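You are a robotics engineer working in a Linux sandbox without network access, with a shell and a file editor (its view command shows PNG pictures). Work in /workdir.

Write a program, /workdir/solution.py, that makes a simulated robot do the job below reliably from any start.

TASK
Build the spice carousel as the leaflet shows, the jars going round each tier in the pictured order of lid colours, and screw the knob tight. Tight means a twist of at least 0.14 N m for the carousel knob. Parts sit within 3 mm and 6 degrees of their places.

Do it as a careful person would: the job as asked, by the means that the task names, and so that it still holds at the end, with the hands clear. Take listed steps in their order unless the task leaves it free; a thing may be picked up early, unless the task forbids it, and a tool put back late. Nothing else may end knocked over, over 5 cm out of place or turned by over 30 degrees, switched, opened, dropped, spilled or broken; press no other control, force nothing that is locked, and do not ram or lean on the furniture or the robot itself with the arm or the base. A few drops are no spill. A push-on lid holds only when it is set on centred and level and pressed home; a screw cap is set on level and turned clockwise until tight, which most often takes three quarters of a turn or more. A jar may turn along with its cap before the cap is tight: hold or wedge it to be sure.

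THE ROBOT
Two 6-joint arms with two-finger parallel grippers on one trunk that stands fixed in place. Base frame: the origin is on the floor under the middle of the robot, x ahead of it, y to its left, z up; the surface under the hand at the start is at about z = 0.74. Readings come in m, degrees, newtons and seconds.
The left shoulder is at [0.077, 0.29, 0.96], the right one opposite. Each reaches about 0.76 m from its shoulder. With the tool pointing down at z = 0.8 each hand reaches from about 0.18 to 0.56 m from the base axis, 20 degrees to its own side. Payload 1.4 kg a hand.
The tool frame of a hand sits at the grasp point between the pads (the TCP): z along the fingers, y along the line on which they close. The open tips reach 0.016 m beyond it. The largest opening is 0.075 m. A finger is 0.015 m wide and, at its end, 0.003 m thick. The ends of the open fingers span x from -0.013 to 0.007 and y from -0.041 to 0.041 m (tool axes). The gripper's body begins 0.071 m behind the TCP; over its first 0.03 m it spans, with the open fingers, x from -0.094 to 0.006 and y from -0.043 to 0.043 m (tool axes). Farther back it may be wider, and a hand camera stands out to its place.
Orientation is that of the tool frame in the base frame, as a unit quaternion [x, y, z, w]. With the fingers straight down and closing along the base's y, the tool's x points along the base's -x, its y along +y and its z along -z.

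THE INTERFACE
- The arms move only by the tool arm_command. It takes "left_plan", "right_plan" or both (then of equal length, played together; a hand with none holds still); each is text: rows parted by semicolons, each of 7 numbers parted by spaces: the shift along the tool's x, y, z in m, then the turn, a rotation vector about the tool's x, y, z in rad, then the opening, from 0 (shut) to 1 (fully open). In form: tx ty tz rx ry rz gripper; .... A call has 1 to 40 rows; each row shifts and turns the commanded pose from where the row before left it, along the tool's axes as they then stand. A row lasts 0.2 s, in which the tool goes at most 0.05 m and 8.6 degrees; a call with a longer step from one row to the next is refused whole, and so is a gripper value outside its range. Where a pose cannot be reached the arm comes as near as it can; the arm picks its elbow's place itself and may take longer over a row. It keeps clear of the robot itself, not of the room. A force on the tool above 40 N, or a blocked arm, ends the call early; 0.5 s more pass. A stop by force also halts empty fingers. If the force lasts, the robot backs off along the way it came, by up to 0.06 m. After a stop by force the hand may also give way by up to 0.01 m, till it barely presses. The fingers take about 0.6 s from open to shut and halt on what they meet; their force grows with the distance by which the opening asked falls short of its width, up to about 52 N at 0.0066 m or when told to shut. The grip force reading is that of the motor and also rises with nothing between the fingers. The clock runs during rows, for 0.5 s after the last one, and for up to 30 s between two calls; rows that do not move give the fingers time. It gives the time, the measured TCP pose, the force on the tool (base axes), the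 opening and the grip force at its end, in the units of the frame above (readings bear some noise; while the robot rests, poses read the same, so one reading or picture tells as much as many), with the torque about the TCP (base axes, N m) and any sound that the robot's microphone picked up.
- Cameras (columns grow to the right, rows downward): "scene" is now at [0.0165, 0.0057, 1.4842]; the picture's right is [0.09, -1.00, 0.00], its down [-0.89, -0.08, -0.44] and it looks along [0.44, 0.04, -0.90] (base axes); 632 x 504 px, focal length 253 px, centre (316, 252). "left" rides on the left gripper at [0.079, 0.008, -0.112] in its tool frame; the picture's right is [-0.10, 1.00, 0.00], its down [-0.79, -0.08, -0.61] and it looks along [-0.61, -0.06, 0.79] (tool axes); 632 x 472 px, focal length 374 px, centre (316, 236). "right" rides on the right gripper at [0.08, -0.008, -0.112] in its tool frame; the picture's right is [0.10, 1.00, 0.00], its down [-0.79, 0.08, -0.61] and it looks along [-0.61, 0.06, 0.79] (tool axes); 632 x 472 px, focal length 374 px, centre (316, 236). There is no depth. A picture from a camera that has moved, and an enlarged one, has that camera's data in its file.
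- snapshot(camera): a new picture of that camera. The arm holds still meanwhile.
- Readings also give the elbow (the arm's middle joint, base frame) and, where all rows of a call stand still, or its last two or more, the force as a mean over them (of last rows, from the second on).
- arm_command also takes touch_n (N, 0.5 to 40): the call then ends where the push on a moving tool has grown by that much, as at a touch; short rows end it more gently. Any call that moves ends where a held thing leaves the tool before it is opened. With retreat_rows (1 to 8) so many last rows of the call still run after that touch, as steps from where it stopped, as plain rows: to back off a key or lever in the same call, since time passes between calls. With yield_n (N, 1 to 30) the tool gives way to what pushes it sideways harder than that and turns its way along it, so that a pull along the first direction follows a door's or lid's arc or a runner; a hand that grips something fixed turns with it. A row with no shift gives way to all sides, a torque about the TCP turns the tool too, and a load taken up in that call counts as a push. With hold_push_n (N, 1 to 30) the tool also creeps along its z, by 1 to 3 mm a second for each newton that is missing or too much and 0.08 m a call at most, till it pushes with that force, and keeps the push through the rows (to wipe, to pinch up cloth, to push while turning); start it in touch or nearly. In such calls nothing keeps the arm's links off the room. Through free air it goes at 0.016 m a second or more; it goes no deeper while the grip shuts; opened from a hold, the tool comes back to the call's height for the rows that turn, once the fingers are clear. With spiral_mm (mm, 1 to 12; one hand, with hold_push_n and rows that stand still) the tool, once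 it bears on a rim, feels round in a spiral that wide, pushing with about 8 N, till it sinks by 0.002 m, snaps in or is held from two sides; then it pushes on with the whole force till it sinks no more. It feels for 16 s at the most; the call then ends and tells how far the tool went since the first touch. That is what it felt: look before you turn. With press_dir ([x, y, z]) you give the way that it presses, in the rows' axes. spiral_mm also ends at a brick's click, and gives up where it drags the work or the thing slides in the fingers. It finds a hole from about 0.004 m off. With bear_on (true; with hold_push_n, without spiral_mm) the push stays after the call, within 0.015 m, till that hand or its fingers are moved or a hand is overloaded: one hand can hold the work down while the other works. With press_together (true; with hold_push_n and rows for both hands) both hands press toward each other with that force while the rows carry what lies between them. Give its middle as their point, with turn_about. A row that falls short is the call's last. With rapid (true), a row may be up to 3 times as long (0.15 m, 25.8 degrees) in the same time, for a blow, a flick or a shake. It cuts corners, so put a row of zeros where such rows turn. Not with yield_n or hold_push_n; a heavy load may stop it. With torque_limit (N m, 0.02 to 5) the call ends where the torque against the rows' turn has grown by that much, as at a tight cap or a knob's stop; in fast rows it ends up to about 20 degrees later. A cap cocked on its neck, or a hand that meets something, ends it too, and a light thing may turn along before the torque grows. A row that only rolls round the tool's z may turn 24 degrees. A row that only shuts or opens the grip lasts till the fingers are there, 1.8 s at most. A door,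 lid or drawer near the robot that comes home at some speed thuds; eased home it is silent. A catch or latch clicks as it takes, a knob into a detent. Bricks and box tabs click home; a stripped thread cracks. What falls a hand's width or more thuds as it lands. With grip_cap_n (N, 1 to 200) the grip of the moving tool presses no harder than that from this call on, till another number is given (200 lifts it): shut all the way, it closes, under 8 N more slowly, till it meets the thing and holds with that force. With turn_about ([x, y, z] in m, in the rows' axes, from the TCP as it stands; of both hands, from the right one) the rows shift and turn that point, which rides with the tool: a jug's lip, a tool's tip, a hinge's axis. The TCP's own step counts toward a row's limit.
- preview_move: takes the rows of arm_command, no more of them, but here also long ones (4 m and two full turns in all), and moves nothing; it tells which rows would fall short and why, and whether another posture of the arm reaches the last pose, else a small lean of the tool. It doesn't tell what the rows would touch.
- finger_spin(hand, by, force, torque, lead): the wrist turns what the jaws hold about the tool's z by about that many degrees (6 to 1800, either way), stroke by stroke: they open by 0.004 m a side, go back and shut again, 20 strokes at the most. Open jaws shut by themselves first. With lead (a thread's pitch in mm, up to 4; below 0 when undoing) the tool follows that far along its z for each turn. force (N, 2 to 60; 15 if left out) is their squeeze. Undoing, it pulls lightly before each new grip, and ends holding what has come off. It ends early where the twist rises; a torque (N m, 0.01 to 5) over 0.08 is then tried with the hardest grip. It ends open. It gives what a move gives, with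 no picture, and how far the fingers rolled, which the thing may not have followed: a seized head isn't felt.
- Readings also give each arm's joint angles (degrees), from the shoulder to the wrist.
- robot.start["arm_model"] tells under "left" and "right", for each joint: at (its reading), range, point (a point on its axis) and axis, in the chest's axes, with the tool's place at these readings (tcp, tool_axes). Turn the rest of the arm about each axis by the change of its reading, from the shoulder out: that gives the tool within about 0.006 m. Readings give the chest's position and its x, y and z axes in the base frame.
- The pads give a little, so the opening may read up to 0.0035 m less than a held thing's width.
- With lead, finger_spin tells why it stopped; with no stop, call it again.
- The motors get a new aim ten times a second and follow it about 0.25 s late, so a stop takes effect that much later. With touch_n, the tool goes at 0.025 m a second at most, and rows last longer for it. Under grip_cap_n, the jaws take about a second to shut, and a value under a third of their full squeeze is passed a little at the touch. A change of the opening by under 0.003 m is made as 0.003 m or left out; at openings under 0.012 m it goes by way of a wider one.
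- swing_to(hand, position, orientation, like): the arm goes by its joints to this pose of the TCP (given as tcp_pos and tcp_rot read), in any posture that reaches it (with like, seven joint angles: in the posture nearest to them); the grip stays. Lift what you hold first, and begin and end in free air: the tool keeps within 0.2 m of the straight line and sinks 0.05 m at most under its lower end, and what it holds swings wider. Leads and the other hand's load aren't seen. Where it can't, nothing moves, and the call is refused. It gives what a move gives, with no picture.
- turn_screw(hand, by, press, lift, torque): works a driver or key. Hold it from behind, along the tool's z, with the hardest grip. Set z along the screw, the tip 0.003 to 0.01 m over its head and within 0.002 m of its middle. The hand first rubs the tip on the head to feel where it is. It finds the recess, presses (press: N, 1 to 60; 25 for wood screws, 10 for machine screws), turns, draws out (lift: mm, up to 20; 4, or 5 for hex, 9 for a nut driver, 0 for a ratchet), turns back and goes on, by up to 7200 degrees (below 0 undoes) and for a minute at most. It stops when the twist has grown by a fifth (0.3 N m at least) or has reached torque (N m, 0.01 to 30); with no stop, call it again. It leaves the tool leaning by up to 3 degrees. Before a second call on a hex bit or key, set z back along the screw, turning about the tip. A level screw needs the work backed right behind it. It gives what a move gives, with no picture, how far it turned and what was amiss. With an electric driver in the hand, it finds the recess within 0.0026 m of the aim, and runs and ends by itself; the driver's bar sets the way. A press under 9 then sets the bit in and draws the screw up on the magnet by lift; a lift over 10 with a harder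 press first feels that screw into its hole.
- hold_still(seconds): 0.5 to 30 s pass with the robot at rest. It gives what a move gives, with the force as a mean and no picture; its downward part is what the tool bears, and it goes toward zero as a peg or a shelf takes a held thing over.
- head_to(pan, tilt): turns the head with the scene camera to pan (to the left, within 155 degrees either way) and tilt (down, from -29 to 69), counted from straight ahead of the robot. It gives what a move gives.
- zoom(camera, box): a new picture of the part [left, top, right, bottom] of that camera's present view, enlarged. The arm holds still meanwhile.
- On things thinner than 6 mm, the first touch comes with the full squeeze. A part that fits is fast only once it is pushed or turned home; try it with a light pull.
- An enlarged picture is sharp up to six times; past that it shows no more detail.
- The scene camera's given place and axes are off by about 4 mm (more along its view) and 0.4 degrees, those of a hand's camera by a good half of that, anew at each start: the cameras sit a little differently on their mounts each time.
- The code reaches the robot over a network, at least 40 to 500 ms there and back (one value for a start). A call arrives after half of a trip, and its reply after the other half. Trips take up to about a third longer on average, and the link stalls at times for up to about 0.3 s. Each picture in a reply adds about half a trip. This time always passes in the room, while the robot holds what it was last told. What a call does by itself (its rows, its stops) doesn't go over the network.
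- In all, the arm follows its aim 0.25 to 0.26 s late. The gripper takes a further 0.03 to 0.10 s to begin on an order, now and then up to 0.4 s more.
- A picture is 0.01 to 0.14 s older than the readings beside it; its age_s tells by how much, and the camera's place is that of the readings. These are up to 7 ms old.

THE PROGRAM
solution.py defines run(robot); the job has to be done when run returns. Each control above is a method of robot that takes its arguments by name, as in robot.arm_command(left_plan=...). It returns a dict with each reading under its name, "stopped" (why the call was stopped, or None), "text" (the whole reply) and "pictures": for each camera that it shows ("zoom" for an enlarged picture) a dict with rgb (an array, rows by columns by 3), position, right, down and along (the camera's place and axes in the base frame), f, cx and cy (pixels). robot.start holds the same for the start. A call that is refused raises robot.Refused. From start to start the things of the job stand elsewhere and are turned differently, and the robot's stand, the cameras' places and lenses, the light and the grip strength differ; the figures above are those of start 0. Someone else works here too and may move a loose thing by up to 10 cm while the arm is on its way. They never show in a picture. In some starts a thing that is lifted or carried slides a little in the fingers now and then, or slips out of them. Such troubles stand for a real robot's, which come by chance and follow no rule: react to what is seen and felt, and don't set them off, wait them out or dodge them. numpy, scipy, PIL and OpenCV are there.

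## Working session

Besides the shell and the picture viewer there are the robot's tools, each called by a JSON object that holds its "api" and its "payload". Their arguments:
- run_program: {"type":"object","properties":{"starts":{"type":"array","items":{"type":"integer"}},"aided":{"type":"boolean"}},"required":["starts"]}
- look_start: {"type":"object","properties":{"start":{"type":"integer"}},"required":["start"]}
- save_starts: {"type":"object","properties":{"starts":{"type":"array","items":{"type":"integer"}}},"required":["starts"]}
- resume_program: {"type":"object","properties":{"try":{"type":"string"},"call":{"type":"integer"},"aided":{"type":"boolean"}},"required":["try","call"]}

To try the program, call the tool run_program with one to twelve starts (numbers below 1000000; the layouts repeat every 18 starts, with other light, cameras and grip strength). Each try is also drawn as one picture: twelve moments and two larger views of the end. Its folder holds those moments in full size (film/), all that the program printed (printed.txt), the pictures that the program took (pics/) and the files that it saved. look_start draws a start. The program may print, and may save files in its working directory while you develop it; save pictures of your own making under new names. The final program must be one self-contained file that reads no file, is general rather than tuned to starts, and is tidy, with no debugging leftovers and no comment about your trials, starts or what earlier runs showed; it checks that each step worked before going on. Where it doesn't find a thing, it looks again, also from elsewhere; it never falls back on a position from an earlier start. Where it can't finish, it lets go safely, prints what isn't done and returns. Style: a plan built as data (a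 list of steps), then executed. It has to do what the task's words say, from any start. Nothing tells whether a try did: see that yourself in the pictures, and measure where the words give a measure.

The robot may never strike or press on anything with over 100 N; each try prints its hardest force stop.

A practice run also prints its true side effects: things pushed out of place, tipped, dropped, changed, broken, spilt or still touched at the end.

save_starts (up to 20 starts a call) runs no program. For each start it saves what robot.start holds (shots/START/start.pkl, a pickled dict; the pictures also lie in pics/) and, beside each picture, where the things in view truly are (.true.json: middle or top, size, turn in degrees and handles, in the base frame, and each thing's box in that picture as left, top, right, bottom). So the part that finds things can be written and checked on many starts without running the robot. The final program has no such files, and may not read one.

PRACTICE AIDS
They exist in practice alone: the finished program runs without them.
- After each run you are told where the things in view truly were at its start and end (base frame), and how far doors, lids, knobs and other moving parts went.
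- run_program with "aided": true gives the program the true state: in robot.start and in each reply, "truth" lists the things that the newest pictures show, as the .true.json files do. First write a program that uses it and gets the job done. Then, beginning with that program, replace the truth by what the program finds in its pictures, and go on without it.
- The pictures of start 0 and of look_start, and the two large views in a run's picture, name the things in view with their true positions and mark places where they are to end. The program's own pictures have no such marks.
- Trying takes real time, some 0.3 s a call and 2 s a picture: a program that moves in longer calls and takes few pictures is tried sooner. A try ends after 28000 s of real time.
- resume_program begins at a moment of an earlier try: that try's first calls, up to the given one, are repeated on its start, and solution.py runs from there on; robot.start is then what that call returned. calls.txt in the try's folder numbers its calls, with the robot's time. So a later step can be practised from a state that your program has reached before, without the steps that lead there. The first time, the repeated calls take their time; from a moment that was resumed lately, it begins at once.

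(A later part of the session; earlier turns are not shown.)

```bash
cd /workdir; ls; wc -l prog/*; cat build.sh; cat prog/00_head.py prog/10_geometry.py prog/20_shapes.py
```

```text
__pycache__
build.sh
dev
ed.py
exp
lib.py
mont.py
pics
prog
rec.py
runs
shots
solution.py
src
start0
t1.py
t10.py
t11.py
t12.py
t13.py
t14.py
t15.py
t16.py
t17.py
t2.py
t20.py
t21.py
t22.py
t23.py
t24.py
t25.py
t26.py
t27.py
t28.py
t29.py
t3.py
t30.py
t31.py
t32.py
t33.py
t34.py
t35.py
t36.py
t37.py
t38.py
t39.py
t4.py
t40.py
t5.py
t6.py
t7.py
t8.py
t9.py
   29 prog/00_head.py
  143 prog/10_geometry.py
  205 prog/20_shapes.py
  182 prog/30_world.py
  268 prog/40_vision.py
  108 prog/45_scene.py
  116 prog/50_planning.py
  137 prog/60_arm.py
  397 prog/70_skills.py
    7 prog/80_run.py
 1592 total
#!/bin/bash
# build.sh [final | experiment-file]
cd /workdir
if [ "$1" = final ]; then cat prog/[0-8]*.py > solution.py; else cat prog/[0-8]*.py dev/spy.py $1 > solution.py; fi
python3 -m py_compile solution.py
"""Build the spice carousel of the leaflet.

The scene camera finds the parts. Each later picture refines one joint estimate of the parts'
poses, the cameras' mounts and the arms' own errors, by fitting the parts' outlines to its edges.
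Every grip is chosen against a model of all that stands around, and every step is looked at
before the next one begins. Lengths are in metres and angles in radians, unless noted.
"""
from collections import namedtuple

import cv2
import numpy as np
from scipy.linalg import block_diag
from scipy.ndimage import maximum_filter
from scipy.optimize import linear_sum_assignment
from scipy.spatial import ConvexHull
from scipy.spatial.transform import Rotation

# The leaflet's steps; the jars are named by their lids, clockwise as seen from above.
PLAN = [
    ("thread", "collar"),
    ("thread", "turntable"),
    *[("load", lid) for lid in ("white", "black", "brown", "yellow", "orange", "red")],
    ("thread", "spacer"),
    ("thread", "turntable"),
    ("thread", "collar"),
    ("screw", "knob"),
    *[("load", lid) for lid in ("grey", "pink", "purple", "blue", "teal", "green")],
]


# ---------------------------------------------------------------------------- geometry

MM = 0.001
DEG = np.pi / 180
X, Y, Z = np.eye(3)
inverse = np.linalg.inv
norm = np.linalg.norm
outer = np.multiply.outer


def pose(place=(0, 0, 0), turn=(0, 0, 0)):
    """4 x 4 transforms from places and rotation vectors."""
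    place, turn = np.broadcast_arrays(np.asarray(place, float), np.asarray(turn, float))
    frame = np.zeros(place.shape[:-1] + (4, 4))
    rotation = Rotation.from_rotvec(turn.reshape(-1, 3).copy()).as_matrix()
    frame[..., :3, :3] = rotation.reshape(place.shape + (3,))
    frame[..., :3, 3] = place
    frame[..., 3, 3] = 1
    return frame


def place_of(frame):
    return frame[..., :3, 3]


def turn_of(frame):
    return Rotation.from_matrix(frame[..., :3, :3]).as_rotvec()


def carry(frame, points):
    """Points given in a frame, in that frame's parent."""
    return points @ frame[..., :3, :3].swapaxes(-1, -2) + frame[..., None, :3, 3]


def twisted(frame, twist):
    """A frame shifted by twist[:3] and turned about its own origin by twist[3:]."""
    return pose(place_of(frame) + twist[..., :3], twist[..., 3:]) @ pose(-place_of(frame)) @ frame


def raised(frame, height):
    return pose(outer(height, Z)) @ frame


def bearing(vector):
    return np.arctan2(vector[..., 1], vector[..., 0])


def circle(count):
    angles = np.arange(count) * 2 * np.pi / count
    return outer(np.cos(angles), X) + outer(np.sin(angles), Y)


def grid(*axes):
    return np.stack(np.meshgrid(*axes, indexing="ij"), -1).reshape(-1, len(axes))


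class Rods:
    """Solid cylinders, each a row of: one end (3), the other end (3), the radius."""

    def __init__(self, rows):
        self.rows = np.reshape(rows, (-1, 7))
        self.start, self.radius = self.rows[:, :3], self.rows[:, 6]
        span = self.rows[:, 3:6] - self.start
        self.length = norm(span, axis=1)
        self.axis = span / self.length[:, None]

    def moved(self, frame):
        ends = carry(frame, self.rows[:, :6].reshape(-1, 3)).reshape(-1, 6)
        return Rods(np.c_[ends, self.radius])

    def _split(self, points):
        """Each point's height along each rod, and its squared distance from the axis."""
        along = points @ self.axis.T - (self.start * self.axis).sum(1)
        whole = (points**2).sum(1)[:, None] - 2 * points @ self.start.T + (self.start**2).sum(1)
        return along, np.maximum(whole - along**2, 0)

    def distance(self, points):
        along, across = self._split(points)
        side = np.sqrt(across) - self.radius
        end = np.maximum(-along, along - self.length)
        gaps = np.where((side > 0) & (end > 0), np.hypot(side, end), np.maximum(side, end))
        return gaps.min(1, initial=1.0)

    def hides(self, points, eye, pad):
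        ray = eye - points
        along, across = self._split(points)
        rise = ray @ self.axis.T + 1e-12
        square = (ray**2).sum(1)[:, None] - rise**2 + 1e-12
        mixed = (points * ray).sum(1)[:, None] - ray @ self.start.T - along * rise
        low, high = np.sort([(-pad - along) / rise, (self.length + pad - along) / rise], 0)
        low = np.maximum(low, 2 * pad / norm(ray, axis=1)[:, None])
        high = np.minimum(high, 1)
        share = np.clip(-mixed / square, low, high)
        nearest = across + share * (2 * mixed + share * square)
        return ((high > low) & (nearest < (self.radius + pad) ** 2)).any(1)

    def skin(self):
        """Points on the rims and flanks."""
        rings = []
        for start, axis, length, radius in zip(self.start, self.axis, self.length, self.radius):
            across = np.linalg.svd(axis[None])[2][1:]
            ring = radius * circle(8 + int(radius / (4 * MM)))[:, :2] @ across
            rings += [start + h * axis + ring for h in np.linspace(0, length, 2 + int(length / 0.02))]
        return np.vstack(rings)


class Block:
    """A convex solid, kept as its faces' planes."""

    def __init__(self, planes):
        self.planes = planes

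    @classmethod
    def around(cls, corners):
        return cls(np.unique(ConvexHull(corners).equations.round(7), axis=0))

    def moved(self, frame):
        return Block(self.planes @ inverse(frame))

    def distance(self, points):
        return (points @ self.planes[:, :3].T + self.planes[:, 3]).max(1)

    def hides(self, points, eye, pad):
        ray = eye - points
        height = points @ self.planes[:, :3].T + self.planes[:, 3] - pad
        rise = ray @ self.planes[:, :3].T + 1e-12
        enter = np.where(rise < 0, -height / rise, 0).max(1)
        leave = np.where(rise > 0, -height / rise, 1).min(1)
        return np.maximum(enter, 0) < np.minimum(leave, 1)


def hull_skin(corners, step=9 * MM):
    """Points about a step apart on the convex hull of some corners."""
    points = [corners]
    for face in corners[ConvexHull(corners).simplices]:
        count = 2 + int(2 * np.ptp(face, axis=0).max() / step)
        shares = grid(*[np.linspace(0, 1, count)] * 2)
        points.append(face[0] + shares[shares.sum(1) < 1.001] @ (face[1:] - face[0]))
    points = np.vstack(points)
    kept = np.unique(np.rint(points / step), axis=0, return_index=True)[1]
    return np.vstack([corners, points[kept]])


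# ---------------------------------------------------------------------------- the parts

TABLE = 0.74
RINGS = 57 * MM * circle(6) * (1, -1, 1)  # a turntable's jar rings, clockwise from above
RING_FLOOR, RING_TOP = 5.5 * MM, 17.6 * MM
POST_TOP, FOOT_TOP = 187 * MM, 18 * MM

# Colours are relative to the table's, which evens out light and camera.
LIDS = {
    "white": (1.2, 1.24, 1.3), "black": (0.28, 0.27, 0.28), "brown": (0.65, 0.42, 0.32),
    "yellow": (1.2, 1.1, 0.22), "orange": (1.22, 0.71, 0.24), "red": (0.93, 0.26, 0.25),
    "grey": (0.8, 0.84, 0.93), "pink": (1.2, 0.8, 1.0), "purple": (0.61, 0.37, 0.88),
    "blue": (0.3, 0.51, 1.04), "teal": (0.23, 0.87, 0.92), "green": (0.35, 0.78, 0.38),
}
SPICES = {
    "white": (0.85, 0.79, 0.65), "black": (0.29, 0.26, 0.23), "brown": (0.54, 0.39, 0.19),
    "yellow": (0.83, 0.61, 0.16), "orange": (0.7, 0.3, 0.19), "red": (0.47, 0.19, 0.16),
    "grey": (0.48, 0.49, 0.36), "pink": (0.76, 0.64, 0.36), "purple": (0.3, 0.17, 0.17),
    "blue": (0.44, 0.45, 0.31), "teal": (0.3, 0.39, 0.23), "green": (0.38, 0.4, 0.22),
}
BRASS, OAK, WALNUT, IRON = (0.9, 0.66, 0.18), (0.75, 0.56, 0.3), (0.4, 0.27, 0.22), (0.25, 0.25, 0.26)
COLOURS = {"foot": [IRON], "turntable": [OAK], "collar": [BRASS], "spacer": [IRON], "knob": [WALNUT, BRASS],
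           **{lid: [LIDS[lid], SPICES[lid]] for lid in LIDS}}  # of the top, and of the lower flank

Profile = namedtuple("Profile", "points creases axis_at")


def profile(points, creases=(), axis_at=(0, 0, 0)):
    """A turned surface from (radius, height) in mm; creases are corners that show from any side."""
    return Profile(np.array(points) * MM, creases, np.array(axis_at))


def rod(radius, bottom, top, axis_at=(0, 0, 0)):
    return np.r_[axis_at + bottom * MM * Z, axis_at + top * MM * Z, radius * MM]


class Shape:
    """A kind of part, standing on its origin; its measures are given in mm.

    face: height, an inner and the outer radius of the disc by which it is spotted from above
    grip: its width where it is held; tips: how far above its underside the fingers end
    bands: bottom, top and radius of the stretches of its flank that have the part's colours
    """

    def __init__(self, profiles, rods, face, grip=0, tips=0, bands=()):
        self.profiles, self.rods = profiles, Rods(rods)
        self.face, self.grip, self.tips, self.bands = np.array(face) * MM, grip * MM, tips * MM, np.array(bands) * MM
        self.skin = self.rods.skin()
        self.height = max(part.points[:, 1].max() for part in profiles)
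        self.radius = max(part.points[:, 0].max() for part in profiles)
        self.middle = outer([self.height / 2], Z)

    def width(self, held):
        """How far it keeps the fingers apart at a pose in the tool's frame."""
        return self.height if abs(held[1, 2]) > 0.7 else self.grip

    def lying(self):
        """Its pose on its side about its middle, with the top towards +x."""
        (top, _, wide), (_, _, narrow) = self.bands[[0, -1]]
        return pose(narrow * Z - self.height / 2 * X, np.arccos((wide - narrow) / top) * Y)

    def outline(self, eye, step):
        """Points and tangents of the edges that it shows to an eye, all in its own frame."""
        points, tangents = [], []
        for corners, creases, axis_at in self.profiles:
            view = eye - axis_at
            runs = np.diff(corners, axis=0)
            level = runs[:, 1] * corners[:-1, 0] + runs[:, 0] * (view[2] - corners[:-1, 1])
            for i in range(1, len(runs)):
                radius, height = corners[i]
                around = circle(4 + int(2 * np.pi * radius / step))
                before, after = (runs[j, 1] * (around @ view) > level[j] for j in (i - 1, i))
                convex = runs[i - 1, 0] * runs[i, 1] > runs[i - 1, 1] * runs[i, 0]
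                around = around[before | after if i in creases else (before != after) & convex]
                points.append(axis_at + radius * around + height * Z)
                tangents.append(np.cross(Z, around))
            away = norm(view[:2])
            for j in np.flatnonzero(abs(level) < runs[:, 1] * away):
                count = round(norm(runs[j]) * away / norm(view) / step)
                radius, height = (corners[j] + outer((np.arange(count) + 0.5) / max(count, 1), runs[j])).T
                for sign in (1, -1):
                    angle = bearing(view) + sign * np.arccos(level[j] / (runs[j, 1] * away))
                    out = np.cos(angle) * X + np.sin(angle) * Y
                    points.append(axis_at + outer(radius, out) + outer(height, Z))
                    tangents.append(np.tile((runs[j, 0] * out + runs[j, 1] * Z) / norm(runs[j]), (count, 1)))
        return np.vstack(points), np.vstack(tangents)


SHAPES = {
    "jar": Shape(
        [profile([(0, 0), (17, 0), (19, 1.5), (19, 49), (17.5, 52), (19.6, 52), (19.6, 66.8), (18.4, 68), (0, 68)])],
        [rod(18.5, 1, 49), rod(19.1, 52.5, 67)], face=(68, 15, 19.5), grip=39.2, tips=42,
        bands=[(54, 64, 19.6), (5, 43, 19)]),
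    "collar": Shape(
        [profile([(5.5, 0), (13.1, 0), (13.8, 0.7), (13.8, 11.3), (13.1, 12), (6.7, 12), (5.5, 10.8), (5.5, 0)])],
        [rod(13.3, 0.5, 10.3)], face=(12, 10, 13.8), grip=27.6, tips=2.5),
    "spacer": Shape(
        [profile([(5.4, 0), (10.5, 0), (11.9, 1.2), (11.9, 48.8), (10.5, 50), (6.7, 50), (5.4, 48.8), (5.4, 0)])],
        [rod(11.4, 1, 48.3)], face=(50, 9, 11.9), grip=23.8, tips=30, bands=[(4, 46, 11.9)]),
    "foot": Shape(
        [profile([(0, 0), (74, 0), (75.7, 2.8), (75.7, 8), (74.7, 9), (5, 9)]),
         profile([(5, 18), (5, 170), (4, 171), (4, 186), (3, 187), (0, 187)])],
        [rod(74.7, 2, 8.5), rod(14, 8.5, 17), rod(4.6, 17, 170), rod(3.5, 170, 186.4)], face=(9, 68, 75.7)),
    "turntable": Shape(
        [profile([(5.5, 0), (84.3, 0), (85, 0.7), (85, 4.6), (84.3, 5.3), (14, 5.3)]),
         profile([(14, 5.3), (14, 39.5), (13.5, 40), (5.5, 40), (5.5, 5.3)], creases=(3,))]
        + [profile([(24.8, 16), (24.8, 17.6), (20.8, 17), (20.8, 16)], (1, 2), ring) for ring in RINGS],
        [rod(84.2, 0.5, 4.8), rod(13.5, 5, 39.3)] + [rod(24.3, 5, 16.4, ring) for ring in RINGS],
        face=(5, 79, 85), grip=28, tips=20),
    "knob": Shape(
        [profile([(0, 0), (11, 0), (11.6, 0.6), (11.6, 13.4), (8.5, 21), (8, 28), (15.5, 33.5), (15.5, 49),
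                  (11, 53), (0, 54)], creases=(3,))],
        [rod(11.1, 0.5, 13.4), rod(7.5, 13.4, 34), rod(15, 34, 49)], face=(53, 10, 15.5), grip=31, tips=30,
        bands=[(35, 47, 15.5), (4, 10, 11.6)]),
}

# The leaflet's board about the middle of its lower edge, and some of its drawings (y, z, colour).
LEAN = pose(turn=30.7 * DEG * Y)
LEAFLET = Block.around(np.vstack([carry(LEAN, grid((0, 0.01), (-0.215, 0.215), (0, 0.303))),
                                  grid((0.17,), (-0.215, 0.215), (0,))]))
DRAWINGS = [(0.154, 0.207, IRON), (0.052, 0.2, (0.75, 0.75, 0.78)), (-0.05, 0.222, OAK),
            (-0.126, 0.068, LIDS["purple"]), (-0.146, 0.056, LIDS["blue"]), (-0.146, 0.033, LIDS["teal"]),
            (-0.126, 0.022, LIDS["green"]), (-0.106, 0.033, LIDS["grey"]), (-0.106, 0.056, LIDS["pink"])]


# ---------------------------------------------------------------------------- the robot

SIDES = {"left": 1, "right": -1}
LINKS = np.array([(0, 0, 0), (0.02, 0, 0), (0, 0, 0.264), (0.245, 0, 0.06), (0, 0, -0.074), (0, 0, 0)])
AXES = np.array([Z, Y, Y, Y, X, Z])
FLANGE = pose((-0.044, 0, -0.1663), np.pi * Y)
LOWEST = np.array([-148, -88, -88, -178, -88, -118]) * DEG
HIGHEST = np.array([148, 118, 85, -2, 88, 118]) * DEG
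MASSES = np.array([0, 1.2, 1.0, 0.8, 0, 0.9])
MASS_CENTRES = np.array([(0, 0, 0), (0, 0, 0.13), (0.12, 0, 0.03), (0, 0, -0.04), (0, 0, 0), (0, 0, -0.06)])
LIMBS = ((1, 2, 0.05), (2, 3, 0.055), (3, 4, 0.06))  # from joint, to joint, radius
FULL_OPENING = 75 * MM
ROOM = 0.64  # how far the arms may go to either side
PLATE = Block.around(grid((-0.12, 0.164), (-0.43, 0.43), (0.79, 0.862)))
PLATE_EDGE = np.array([[(0.1626, -0.25, 0.86), (0.1626, 0.25, 0.86)]])
PLINTHS = Rods([(0.06, y, 0.85, 0.06, y, 1.0, 0.06) for y in (-0.3, 0.3)] + [(-0.03, 0, 0.85, -0.03, 0, 1.5, 0.045)])

# Corners of the right gripper's convex pieces in the tool frame, shut.
PAD = 8 * MM * Z  # the point between the pads that goes on a part's axis
FINGER = [np.vstack([grid((-9, 7), (0, 3), (16,)), grid((-47, 7), (0, 22), (-48,))]) * MM,
          np.vstack([grid((-47, 7), (0, 22), (-48,)), grid((-94, 7), (0, 26), (-60, -72))]) * MM]
FINGER_EDGES = np.array([[(6.9, 2.6, 12), (6.9, 6.1, -8)], [(6.9, 7.4, -14), (6.9, 20, -44)],
                         [(-18.2, 0.3, 0), (-48.1, 1.7, -36)]]) * MM
PALM = [grid((-94, 7), (-43, 43), (-63, -101)) * MM, grid((-76, -12), (-32, 32), (-101, -170)) * MM]
CAMERA = [grid((70, 100), (-21, 6), (-108, -135)) * MM, grid((-12, 70), (-16, 10), (-116, -128)) * MM]


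def chain(base, joints):
    """The frames of the six joints and of the tool."""
    frames = [base]
    for link, axis, angle in zip(LINKS, AXES, np.moveaxis(joints, -1, 0)):
        frames.append(frames[-1] @ pose(link, outer(angle, axis)))
    return np.stack(frames[1:] + [frames[-1] @ FLANGE], -3)


def joint_axes(frames):
    return np.einsum("...jab,jb->...ja", frames[..., :6, :3, :3], AXES)


def joint_twists(frames):
    """How the tool moves with each joint, as columns (velocity at the base's origin, turn)."""
    axes = joint_axes(frames)
    return np.hstack([np.cross(place_of(frames[:6]), axes), axes]).T


def gravity_torques(frames):
    centres = carry(frames[..., :6, :, :], MASS_CENTRES[:, None])[..., 0, :]
    beyond = np.triu(np.ones((6, 6))) * MASSES
    moments = beyond @ centres - beyond.sum(1)[:, None] * place_of(frames[..., :6, :, :])
    return (np.cross(moments, -9.8 * Z) * joint_axes(frames)).sum(-1)


def solve_joints(base, tool):
    """The joints that put the tool at a pose; NaN where it is out of reach."""
    wrist = inverse(base) @ tool @ inverse(FLANGE)
    x, y, z = np.moveaxis(place_of(wrist), -1, 0)
    swing = np.arctan2(y, x)
    local = pose(turn=outer(-swing, Z)) @ wrist
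    pitch = np.arctan2(local[..., 0, 2], local[..., 2, 2])
    out = np.hypot(x, y) - LINKS[1, 0] - LINKS[4, 2] * np.sin(pitch)
    up = z - LINKS[4, 2] * np.cos(pitch)
    upper, fore = norm(LINKS[2:4], axis=1)
    cosine = (out**2 + up**2 - upper**2 - fore**2) / (2 * upper * fore)
    bend = np.arccos(np.where(abs(cosine) < 1, cosine, np.nan))
    shoulder = np.arctan2(out, up) - np.arctan2(fore * np.sin(bend), upper + fore * cosine)
    elbow = bend - np.arctan2(LINKS[3, 0], LINKS[3, 2])
    return np.stack([swing, shoulder, elbow, pitch - shoulder - elbow, -np.arcsin(local[..., 1, 2]),
                     np.arctan2(local[..., 1, 0], local[..., 1, 1])], -1)


def slack(joints):
    """How far the nearest joint is from its limit; negative where there is no such posture."""
    return np.nan_to_num(np.minimum(joints - LOWEST, HIGHEST - joints), nan=-1).min(-1)


def tool_turn(heading, tilt):
    """The tool pointing down, its camera behind it as seen along the heading, then tilted ahead."""
    return pose(turn=outer(heading, Z)) @ pose(turn=outer(np.pi - tilt, Y))
```

```bash
cd /workdir; cat prog/30_world.py prog/40_vision.py
```

```text
# ---------------------------------------------------------------------------- what is believed

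def spread(shift, turn):
    """Standard deviations of a pose from mm and degrees, each one number or three."""
    return np.r_[np.broadcast_to(shift, 3) * MM, np.broadcast_to(turn, 3) * DEG]


class Belief:
    """A Kalman filter over the errors of all poses."""

    def __init__(self):
        self.mean, self.cov = np.zeros(0), np.zeros((0, 0))

    def add(self, deviations):
        slots = len(self.mean) + np.arange(len(deviations))
        self.mean = np.r_[self.mean, 0 * deviations]
        self.cov = block_diag(self.cov, np.diag(deviations**2))
        return slots

    def forget(self, slots, deviations):
        self.mean[slots] = self.cov[slots] = self.cov[:, slots] = 0
        self.loosen(slots, deviations)

    def loosen(self, slots, deviations):
        self.cov[slots, slots] += deviations**2

    def pin(self, slots):
        """Take some states as they stand for true from now on."""
        self.update(np.eye(len(self.mean))[slots], np.eye(len(slots)) * 1e12, np.zeros(len(slots)))

    def update(self, motion, weight, pull, shrink=True):
        """Take in a measurement of motion @ state, given in information form."""
        mixed = self.cov @ motion.T
        gain = mixed @ inverse(np.eye(6) + weight @ motion @ mixed)
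        self.mean += gain @ pull
        if shrink:
            cov = self.cov - gain @ weight @ mixed.T
            self.cov = (cov + cov.T) / 2


class Body:
    """Something with an uncertain pose on its parent; without a parent, in the base frame."""

    def __init__(self, belief, parent, local, deviations):
        self.belief, self.parent, self.rest = belief, parent, local
        self.slots = belief.add(deviations)

    def attach(self, parent, local, deviations):
        self.parent, self.rest = parent, local
        self.belief.forget(self.slots, deviations)

    def loosen(self, deviations):
        self.belief.loosen(self.slots, deviations)

    def local(self):
        return twisted(self.rest, self.belief.mean[self.slots])

    def pose(self):
        return self.parent.pose() @ self.local() if self.parent else self.local()

    def motion(self):
        """How it moves with each state, as columns (velocity at the base's origin, turn)."""
        columns = self.parent.motion() if self.parent else np.zeros((6, len(self.belief.mean)))
        axes = self.parent.pose()[:3, :3] if self.parent else np.eye(3)
        columns[:3, self.slots[:3]] = columns[3:, self.slots[3:]] = axes
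        columns[:3, self.slots[3:]] = np.cross(place_of(self.pose()), axes.T).T
        return columns


def motion_at(point, columns):
    """The same columns with the velocity taken at a point."""
    return np.vstack([columns[:3] + np.cross(columns[3:].T, point).T, columns[3:]])


ON_TABLE = spread((20, 20, 0.1), (0.02, 0.02, 6))


class Part(Body):
    """A part of the carousel; it is known once a picture has shown where it is."""

    def __init__(self, belief, name):
        super().__init__(belief, None, pose(), ON_TABLE)
        self.name, self.known = name, False
        self.shape = SHAPES["jar" if name in LIDS else name]
        self.colours, self.size = np.array(COLOURS[name]), self.shape.radius

    def rods(self):
        return self.shape.rods.moved(self.pose())

    def middle(self):
        return carry(self.pose(), self.shape.middle)

    def width(self):
        """How far it keeps the fingers apart that hold it."""
        return self.shape.width(self.local())

    def upright(self):
        return self.pose()[2, 2] > 0.7

    def outline(self, view, frame):
        """Points and tangents of the edges that a view would show of the part at a pose."""
        eye = place_of(inverse(frame) @ view.frame)
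        points, tangents = self.shape.outline(eye, max(4 * norm(eye) / view.focal, 1.5 * MM))
        shown = view.shows(carry(frame, points), self)
        shown[shown] = ~self.shape.rods.hides(points[shown], eye, 0)
        return carry(frame, points[shown]), tangents[shown] @ frame[:3, :3].T


class Marks(Body):
    """Straight edges of the robot itself, which tell how a camera sits."""

    def __init__(self, belief, parent, lines):
        middle = lines.mean((0, 1))
        super().__init__(belief, parent, pose(middle), np.zeros(6))
        self.size = abs(lines - middle).max()
        self.points = np.linspace(lines[:, 0], lines[:, 1], 20).reshape(-1, 3) - middle
        self.tangents = np.tile(lines[:, 1] - lines[:, 0], (20, 1))

    def outline(self, view, frame):
        return carry(frame, self.points), self.tangents @ frame[:3, :3].T


class Hand:
    """An arm's true posture: its motors' readings plus offsets, sag under load and play."""

    OFFSETS = np.array([1, 1, 1, 2.5, 2, 3]) * DEG
    SAG = np.array([0, 0.05, 0.07, 0.4, 0.5, 0]) * DEG  # for each N m
    PLAY = np.array([0.12, 0.06, 0.06, 0.1, 0.12, 0.12]) * DEG

    def __init__(self, belief, side):
        self.belief, self.side, self.sign = belief, side, SIDES[side]
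        self.base = pose((0.06, 0.3 * self.sign, 0.96))
        self.stand = Body(belief, None, self.base, spread((7, 7, 2), 0.5))
        self.offsets, self.sag, self.play = (belief.add(d) for d in (self.OFFSETS, self.SAG, self.PLAY))
        self.joints, self.opening = np.zeros(6), FULL_OPENING
        edges = FINGER_EDGES + FULL_OPENING / 2 * Y
        self.fingers = Marks(belief, self, np.vstack([edges, edges * (1, -1, 1)]))
        pieces = [(corners * (1, side, 1), side) for corners in FINGER for side in (1, -1)]
        pieces += [(corners * (1, -self.sign, 1), 0) for corners in PALM + CAMERA]
        self.pieces = [(Block.around(corners), hull_skin(corners), side) for corners, side in pieces]

    def errors(self, joints):
        mean = self.belief.mean
        return mean[self.offsets] + mean[self.play] + mean[self.sag] * gravity_torques(chain(self.base, joints))

    def frames(self, joints):
        return chain(self.stand.pose(), joints + self.errors(joints))

    def solve(self, tool):
        """The readings at which the tool truly is at a pose."""
        joints = solve_joints(self.stand.pose(), tool)
        return joints - self.errors(np.nan_to_num(joints))

    def pose(self):
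        return self.frames(self.joints)[6]

    def motion(self):
        frames, columns = self.frames(self.joints), self.stand.motion()
        columns[:, self.offsets] = columns[:, self.play] = twists = joint_twists(frames)
        columns[:, self.sag] = twists * gravity_torques(frames)
        return columns

    def blocks(self):
        """The gripper's pieces where they are now; the last two are the camera and its stalk."""
        tool = self.pose()
        return [block.moved(tool @ pose(side * self.opening / 2 * Y)) for block, _, side in self.pieces]

    def limbs(self):
        places = place_of(self.frames(self.joints))
        return Rods([np.r_[places[a], places[b], radius] for a, b, radius in LIMBS])

    def skin(self, opening):
        return np.vstack([points + side * opening / 2 * Y for _, points, side in self.pieces])

    def keep_out(self, joints, skin):
        """How far the gripper is from the zone round the plate that the controller shuns, and which way is out."""
        points = carry(chain(self.base, joints)[6], skin)
        heights = points @ PLATE.planes[:, :3].T + PLATE.planes[:, 3] - np.where(skin[:, 2:] > -50 * MM, 11, 4) * MM
        nearest = heights[heights.max(1).argmin()]
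        return nearest.max(), PLATE.planes[nearest.argmax(), :3]


# ---------------------------------------------------------------------------- pictures

WORKSPACE = ((0.14, 0.80), (-0.64, 0.64))
CELL = 2 * MM
EDGE_BIAS = 0.15 * MM
LOST, SEEN, SURE = 0.45, 0.6, 0.8  # grades: the share of its outline that a part shows
Fit = namedtuple("Fit", "grade count frame motion weight pull")


def camera_pose(picture):
    axes = np.column_stack([picture["right"], picture["down"], picture["along"]])
    return pose(picture["position"], Rotation.from_matrix(axes).as_rotvec())


def likeness(colours, wanted):
    """From 0 to 1; lenient on brightness, strict on hue."""
    ratio = np.log((colours + 0.1) / (np.asarray(wanted, np.float32) + 0.1))
    light = ratio.mean(-1, keepdims=True)
    return np.exp(-((ratio - light) ** 2).sum(-1) / 0.08 - light[..., 0] ** 2 / 0.2)


def contrast(one, other):
    """From 0 to 1, for colours relative to the table's."""
    step = one - other
    light = step.mean(-1, keepdims=True)
    size = np.sqrt(light[..., 0] ** 2 + 2 * ((step - light) ** 2).mean(-1)) / ((one + other).mean(-1) / 2 + 0.25)
    return size / (size + 0.05)


def best_sample(score, cov, count, random):
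    """The draw from a normal distribution that scores best, found by narrowing in on it."""
    values, vectors = np.linalg.eigh(cov)
    root = vectors * np.sqrt(np.maximum(values, 0))
    best = np.zeros(len(cov))
    for width in (1.5, 0.6, 0.25, 0.1):
        draws = np.vstack([best, best + width * random.standard_normal((count, len(cov)))])
        best = draws[(score(draws @ root.T) - 0.002 * (draws**2).sum(1)).argmax()]
    return root @ best


class View:
    """A picture, the camera that took it and the world that it shows."""

    def __init__(self, world, camera, picture):
        self.world, self.camera, self.focal = world, camera, float(picture["f"])
        self.centre = np.array([picture["cx"], picture["cy"]]) - 0.5
        self.image = cv2.GaussianBlur(np.asarray(picture["rgb"], np.float32), (0, 0), 0.7)
        self.screens = world.screens(camera)
        self.refresh()
        table = grid(*[np.arange(*span, 0.015) for span in WORKSPACE], (TABLE,))
        colours = self.colours(table[self.shows(table)])
        self.image /= np.median(colours if len(colours) > 20 else self.image.reshape(-1, 3), 0) + 1

    def refresh(self):
        self.frame = self.camera.pose()
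        self.eye = place_of(self.frame)

    def project(self, points):
        local = (points - self.eye) @ self.frame[:3, :3]
        return self.centre + self.focal * local[..., :2] / np.maximum(local[..., 2:], 1e-4)

    def sample(self, pixels):
        """The colours at an array of pixels; black outside the picture."""
        if not pixels.size:
            return np.zeros(pixels.shape[:-1] + (3,))
        sheet = np.atleast_3d(pixels.clip(-9, 9999).astype(np.float32)).reshape(len(pixels), -1, 2)
        return cv2.remap(self.image, sheet, None, cv2.INTER_LINEAR).reshape(pixels.shape[:-1] + (3,))

    def colours(self, points):
        return self.sample(self.project(points))

    def shows(self, points, ignored=None):
        """Which points lie in the picture with nothing in front of them."""
        pixels = self.project(points)
        shown = ((pixels > 6) & (pixels < np.array(self.image.shape[1::-1]) - 7)).all(1)
        if shown.any():
            for solid in self.screens + [self.world.rods(but=[ignored])]:
                shown[shown] = ~solid.hides(points[shown], self.eye, 2 * MM)
        return shown

    def edges(self, parts, twist):
        """The outlines in view of parts that twist about the first one: pixels, normals, slopes."""
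        pivot = twisted(parts[0].pose(), twist)
        outlines = [part.outline(self, pivot @ inverse(parts[0].pose()) @ part.pose()) for part in parts]
        points, tangents = map(np.vstack, zip(*outlines))
        pixels = self.project(points)
        normals = (self.project(points + 0.1 * MM * tangents) - pixels)[:, ::-1] * (1, -1)
        normals /= norm(normals, axis=1, keepdims=True) + 1e-12
        depth = (points - self.eye) @ self.frame[:3, 2]
        slope = np.c_[self.focal * normals, -(normals * (pixels - self.centre)).sum(1)] / depth[:, None]
        slope = slope @ self.frame[:3, :3].T
        return pixels, normals, np.c_[slope, np.cross(points - place_of(pivot), slope)]

    def across(self, pixels, normals, reach):
        """The contrast at every half pixel along the normals, from -reach to reach."""
        steps = np.arange(-2 * reach - 2, 2 * reach + 3) / 2
        line = pixels[:, None] + steps[:, None] * normals[:, None]
        along = (normals[:, ::-1] * (1, -1))[:, None]
        colours = sum(self.sample(line + shift * along) for shift in (-1.5, 0, 1.5)) / 3
        return contrast(colours[:, 4:], colours[:, :-4])

    def fit(self, parts, widest=10):
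        """Fit the outlines of parts, as one body, near where they are believed to be.

        The search spreads by widest pixels at most. Gives None if too little is in view.
        """
        frame = parts[0].pose()
        pixels, normals, slopes = self.edges(parts, np.zeros(6))
        if len(pixels) < 12:
            return None
        motion = motion_at(place_of(frame), parts[0].motion() - self.camera.motion())
        cov = motion @ self.world.belief.cov @ motion.T + np.diag(spread(0.15, 0.05) ** 2)
        doubt = np.sqrt(((slopes @ cov) * slopes).sum(1).mean())
        width = min(doubt, widest)
        reach = int(3 * width) + 3
        strength, rows = self.across(pixels, normals, reach), np.arange(len(pixels))
        strength = cv2.GaussianBlur(strength, (0, 1), 0.5 + width / 4)

        def score(twists):
            steps = np.rint(2 * (twists @ slopes.T + reach)).astype(int)
            return strength[rows, steps.clip(0, 4 * reach)].mean(1)

        twist = best_sample(score, cov * (width / doubt) ** 2, 400, self.world.random)
        unit = np.hypot(0.7, 0.2 * MM * self.focal / norm(place_of(frame) - self.eye))
        for blurs in ((5, 4, 3, 2.5, 2), (2, 1.5, 1, 1)):
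            pixels, normals, slopes = self.edges(parts, twist)
            if len(pixels) < 12:
                return None
            offsets, heights = peaks(self.across(pixels, normals, 8))
            offsets += (slopes @ twist)[:, None]
            for blur in np.minimum(blurs, 1 + width) * unit:
                weights = heights**2 * np.exp(-((offsets - (slopes @ twist)[:, None]) / blur) ** 2 / 2)
                found = np.take_along_axis(offsets, weights.argmax(1)[:, None], 1)[:, 0]
                weights = weights.max(1)
                trust = slopes.T * weights / (unit**2 * np.sqrt(weights.sum() + 1))
                weight, pull = trust @ slopes, trust @ found
                twist = np.linalg.solve(inverse(cov) + weight, pull)
        # An edge's own bias does not average out, and it tells most on distance and turn.
        ray, bias = place_of(frame) - self.eye, EDGE_BIAS / parts[0].size
        floor = block_diag(EDGE_BIAS**2 * np.eye(3) + bias**2 * outer(ray, ray), bias**2 * np.eye(3))
        soft = inverse(np.eye(6) + weight @ floor)
        grade = np.minimum(weights / 0.2, 1).mean()
        return Fit(grade, len(pixels), twisted(frame, twist), motion, soft @ weight, soft @ pull)

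    def accept(self, fit, shrink=True):
        self.world.belief.update(fit.motion, fit.weight, fit.pull, shrink)
        self.refresh()

    def calibrate(self, marks):
        fit = self.fit([marks])
        if fit.grade > SEEN:
            self.accept(fit)

    def doubt(self):
        """By how many pixels the camera's own uncertainty may shift the picture."""
        motion = motion_at(self.eye + 0.25 * self.frame[:3, 2], self.camera.motion() - self.world.foot.motion())[:3]
        return np.sqrt(np.trace(motion @ self.world.belief.cov @ motion.T)) * self.focal / 0.25

    def align(self):
        """Bring a hand's camera whose pose is still rough into line, by colours and then by edges."""
        parts = [part for part in self.world.known() if part.upright() and not part.parent]
        points = np.vstack([carry(part.pose(), face_points(part.shape)) for part in parts])
        wanted = np.repeat([part.colours[0] for part in parts], len(points) // len(parts), 0)
        motion = motion_at(self.eye, self.camera.motion())
        columns, rows = (np.arange(0, size, 8) for size in self.image.shape[1::-1])
        rays = carry(self.frame, 0.2 * grid((columns - self.centre[0]) / self.focal,
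                                            (rows - self.centre[1]) / self.focal, (1,)))
        covered = np.any([block.hides(rays, self.eye, 2 * MM) for block in self.camera.parent.blocks()[:-2]], 0)
        free = np.pad(~covered.reshape(len(columns), len(rows)), 1)

        def score(twists):
            seen = self.project(carry(self.frame @ inverse(twisted(self.frame, twists)), points))
            cells = (seen / 8 + 1.5).clip(0, np.array(free.shape) - 1).astype(int)
            return ((likeness(self.sample(seen), wanted) - 0.3) * free[cells[..., 0], cells[..., 1]]).sum(1) / 20

        twist = best_sample(score, motion @ self.world.belief.cov @ motion.T, 4000, self.world.random)
        weight = np.diag(spread(0.1, 0.02) ** -2)
        self.accept(Fit(1, 0, None, motion, weight, weight @ twist), shrink=False)
        for widest in (6, 3):
            fit = self.fit(parts, widest)
            if fit:
                self.accept(fit, shrink=False)

    def flat(self, height):
        """The picture laid on the workspace at some height."""
        xs, ys = (np.arange(*span, CELL) for span in WORKSPACE)
        return self.colours(grid(xs, ys, (TABLE + height,)).reshape(len(xs), len(ys), 3))

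    def standing_spots(self, shape, parts):
        """Poses at which the picture shows a top face like that of one of some parts."""
        height, inner, rim = shape.face
        image = self.flat(height)
        insides = [slid(image, inner * way) for way in circle(12)]
        edge = sum(contrast(inside, slid(image, (rim + 3 * MM) * way)) ** 2
                   for inside, way in zip(insides, circle(12))) / 12
        mean = sum(insides) / 12
        even = 1 - sum(contrast(inside, mean) ** 2 for inside in insides) / 12
        places = {tuple(place) for part in parts for place, _ in summits(edge * even * likeness(mean, part.colours[0]))}
        turns = np.arange(0, 60, 10) * DEG if shape is SHAPES["turntable"] else [0]
        return [pose(place, turn * Z) for place in places for turn in turns]

    def lying_spots(self, part):
        """Poses at which the picture shows the colours of a part on its side."""
        shape, ways = part.shape, circle(36)
        image, scores = self.flat(shape.radius), 1
        for (bottom, top, radius), colour in zip(shape.bands, part.colours):
            alike = cv2.blur(likeness(image, colour) ** 0.5, (5, 5))
            for height in np.linspace(bottom, top, 3):
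                scores = scores * np.array([slid(alike, (height - shape.height / 2) * way) for way in ways])
        return [pose(place, scores[:, i, j].argmax() * 2 * np.pi / len(ways) * Z) @ shape.lying()
                for place, (i, j) in summits(scores.max(0))]

    def resemblance(self, part, frame):
        """From 0 to 1, how well the colours that the picture has at a pose go with a part."""
        eye, shape = place_of(inverse(frame) @ self.frame), part.shape
        facing = circle(24)[circle(24) @ eye > 0.75 * norm(eye[:2])]
        patches = [(outer(np.linspace(bottom, top, 8), Z)[:, None] + radius * facing).reshape(-1, 3)
                   for bottom, top, radius in shape.bands]
        patches = [points[~shape.rods.hides(points, eye, 0)] for points in patches]
        if frame[2, 2] > 0.7:
            patches[:1] = [face_points(shape)]
        scores = []
        for points, colour in zip(patches, part.colours):
            points = carry(frame, points)
            points = points[self.shows(points, part)]
            if len(points) >= 5:
                scores.append(likeness(np.median(self.colours(points), 0), colour))
            elif not scores:
                return 0
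        return np.average(scores, weights=(2, 1)[:len(scores)]) ** 0.5

    def leaflet(self):
        """The pose of the leaflet's board, and how well its drawings match there."""
        points = carry(LEAN, np.array([(0, y, z) for y, z, _ in DRAWINGS]))
        best = (0, None)
        for heading in np.arange(-16, 17, 2) * DEG:
            for x in np.arange(0.45, 0.85, 3 * MM):
                frames = pose(grid((x,), np.arange(-0.3, 0.3, 3 * MM), (TABLE,)), heading * Z)
                scores = likeness(self.colours(carry(frames, points)), [c for *_, c in DRAWINGS]).mean(1)
                best = max(best, (scores.max(), frames[scores.argmax()]), key=lambda pair: pair[0])
        return best


def face_points(shape):
    return shape.face[0] * Z + shape.face[1] * circle(8)


def peaks(strength):
    """The sub-pixel offsets and the heights of the maxima of contrast rows; other heights are 0."""
    before, middle, after = strength[:, :-2], strength[:, 1:-1], strength[:, 2:]
    top = (middle >= before) & (middle > after) & (middle > 0.2)
    steps = (np.arange(middle.shape[1]) - middle.shape[1] // 2) / 2
    return steps + top * (after - before) / 4 / np.maximum(2 * middle - before - after, 1e-6), top * middle


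def slid(image, shift):
    """A workspace image in which each cell holds what lies a shift away from it."""
    matrix = np.array([(1, 0, -shift[1] / CELL), (0, 1, -shift[0] / CELL)])
    return cv2.warpAffine(image, matrix, image.shape[1::-1], borderMode=cv2.BORDER_REPLICATE)


def summits(scores, count=5):
    """The places and cells of a workspace image's highest local maxima."""
    cells = np.argwhere((scores == maximum_filter(scores, 11)) & (scores > 0.01))
    cells = cells[np.argsort(-scores[tuple(cells.T)])[:count]]
    return [(np.r_[np.array(WORKSPACE)[:, 0] + CELL * cell, TABLE], cell) for cell in cells]
```

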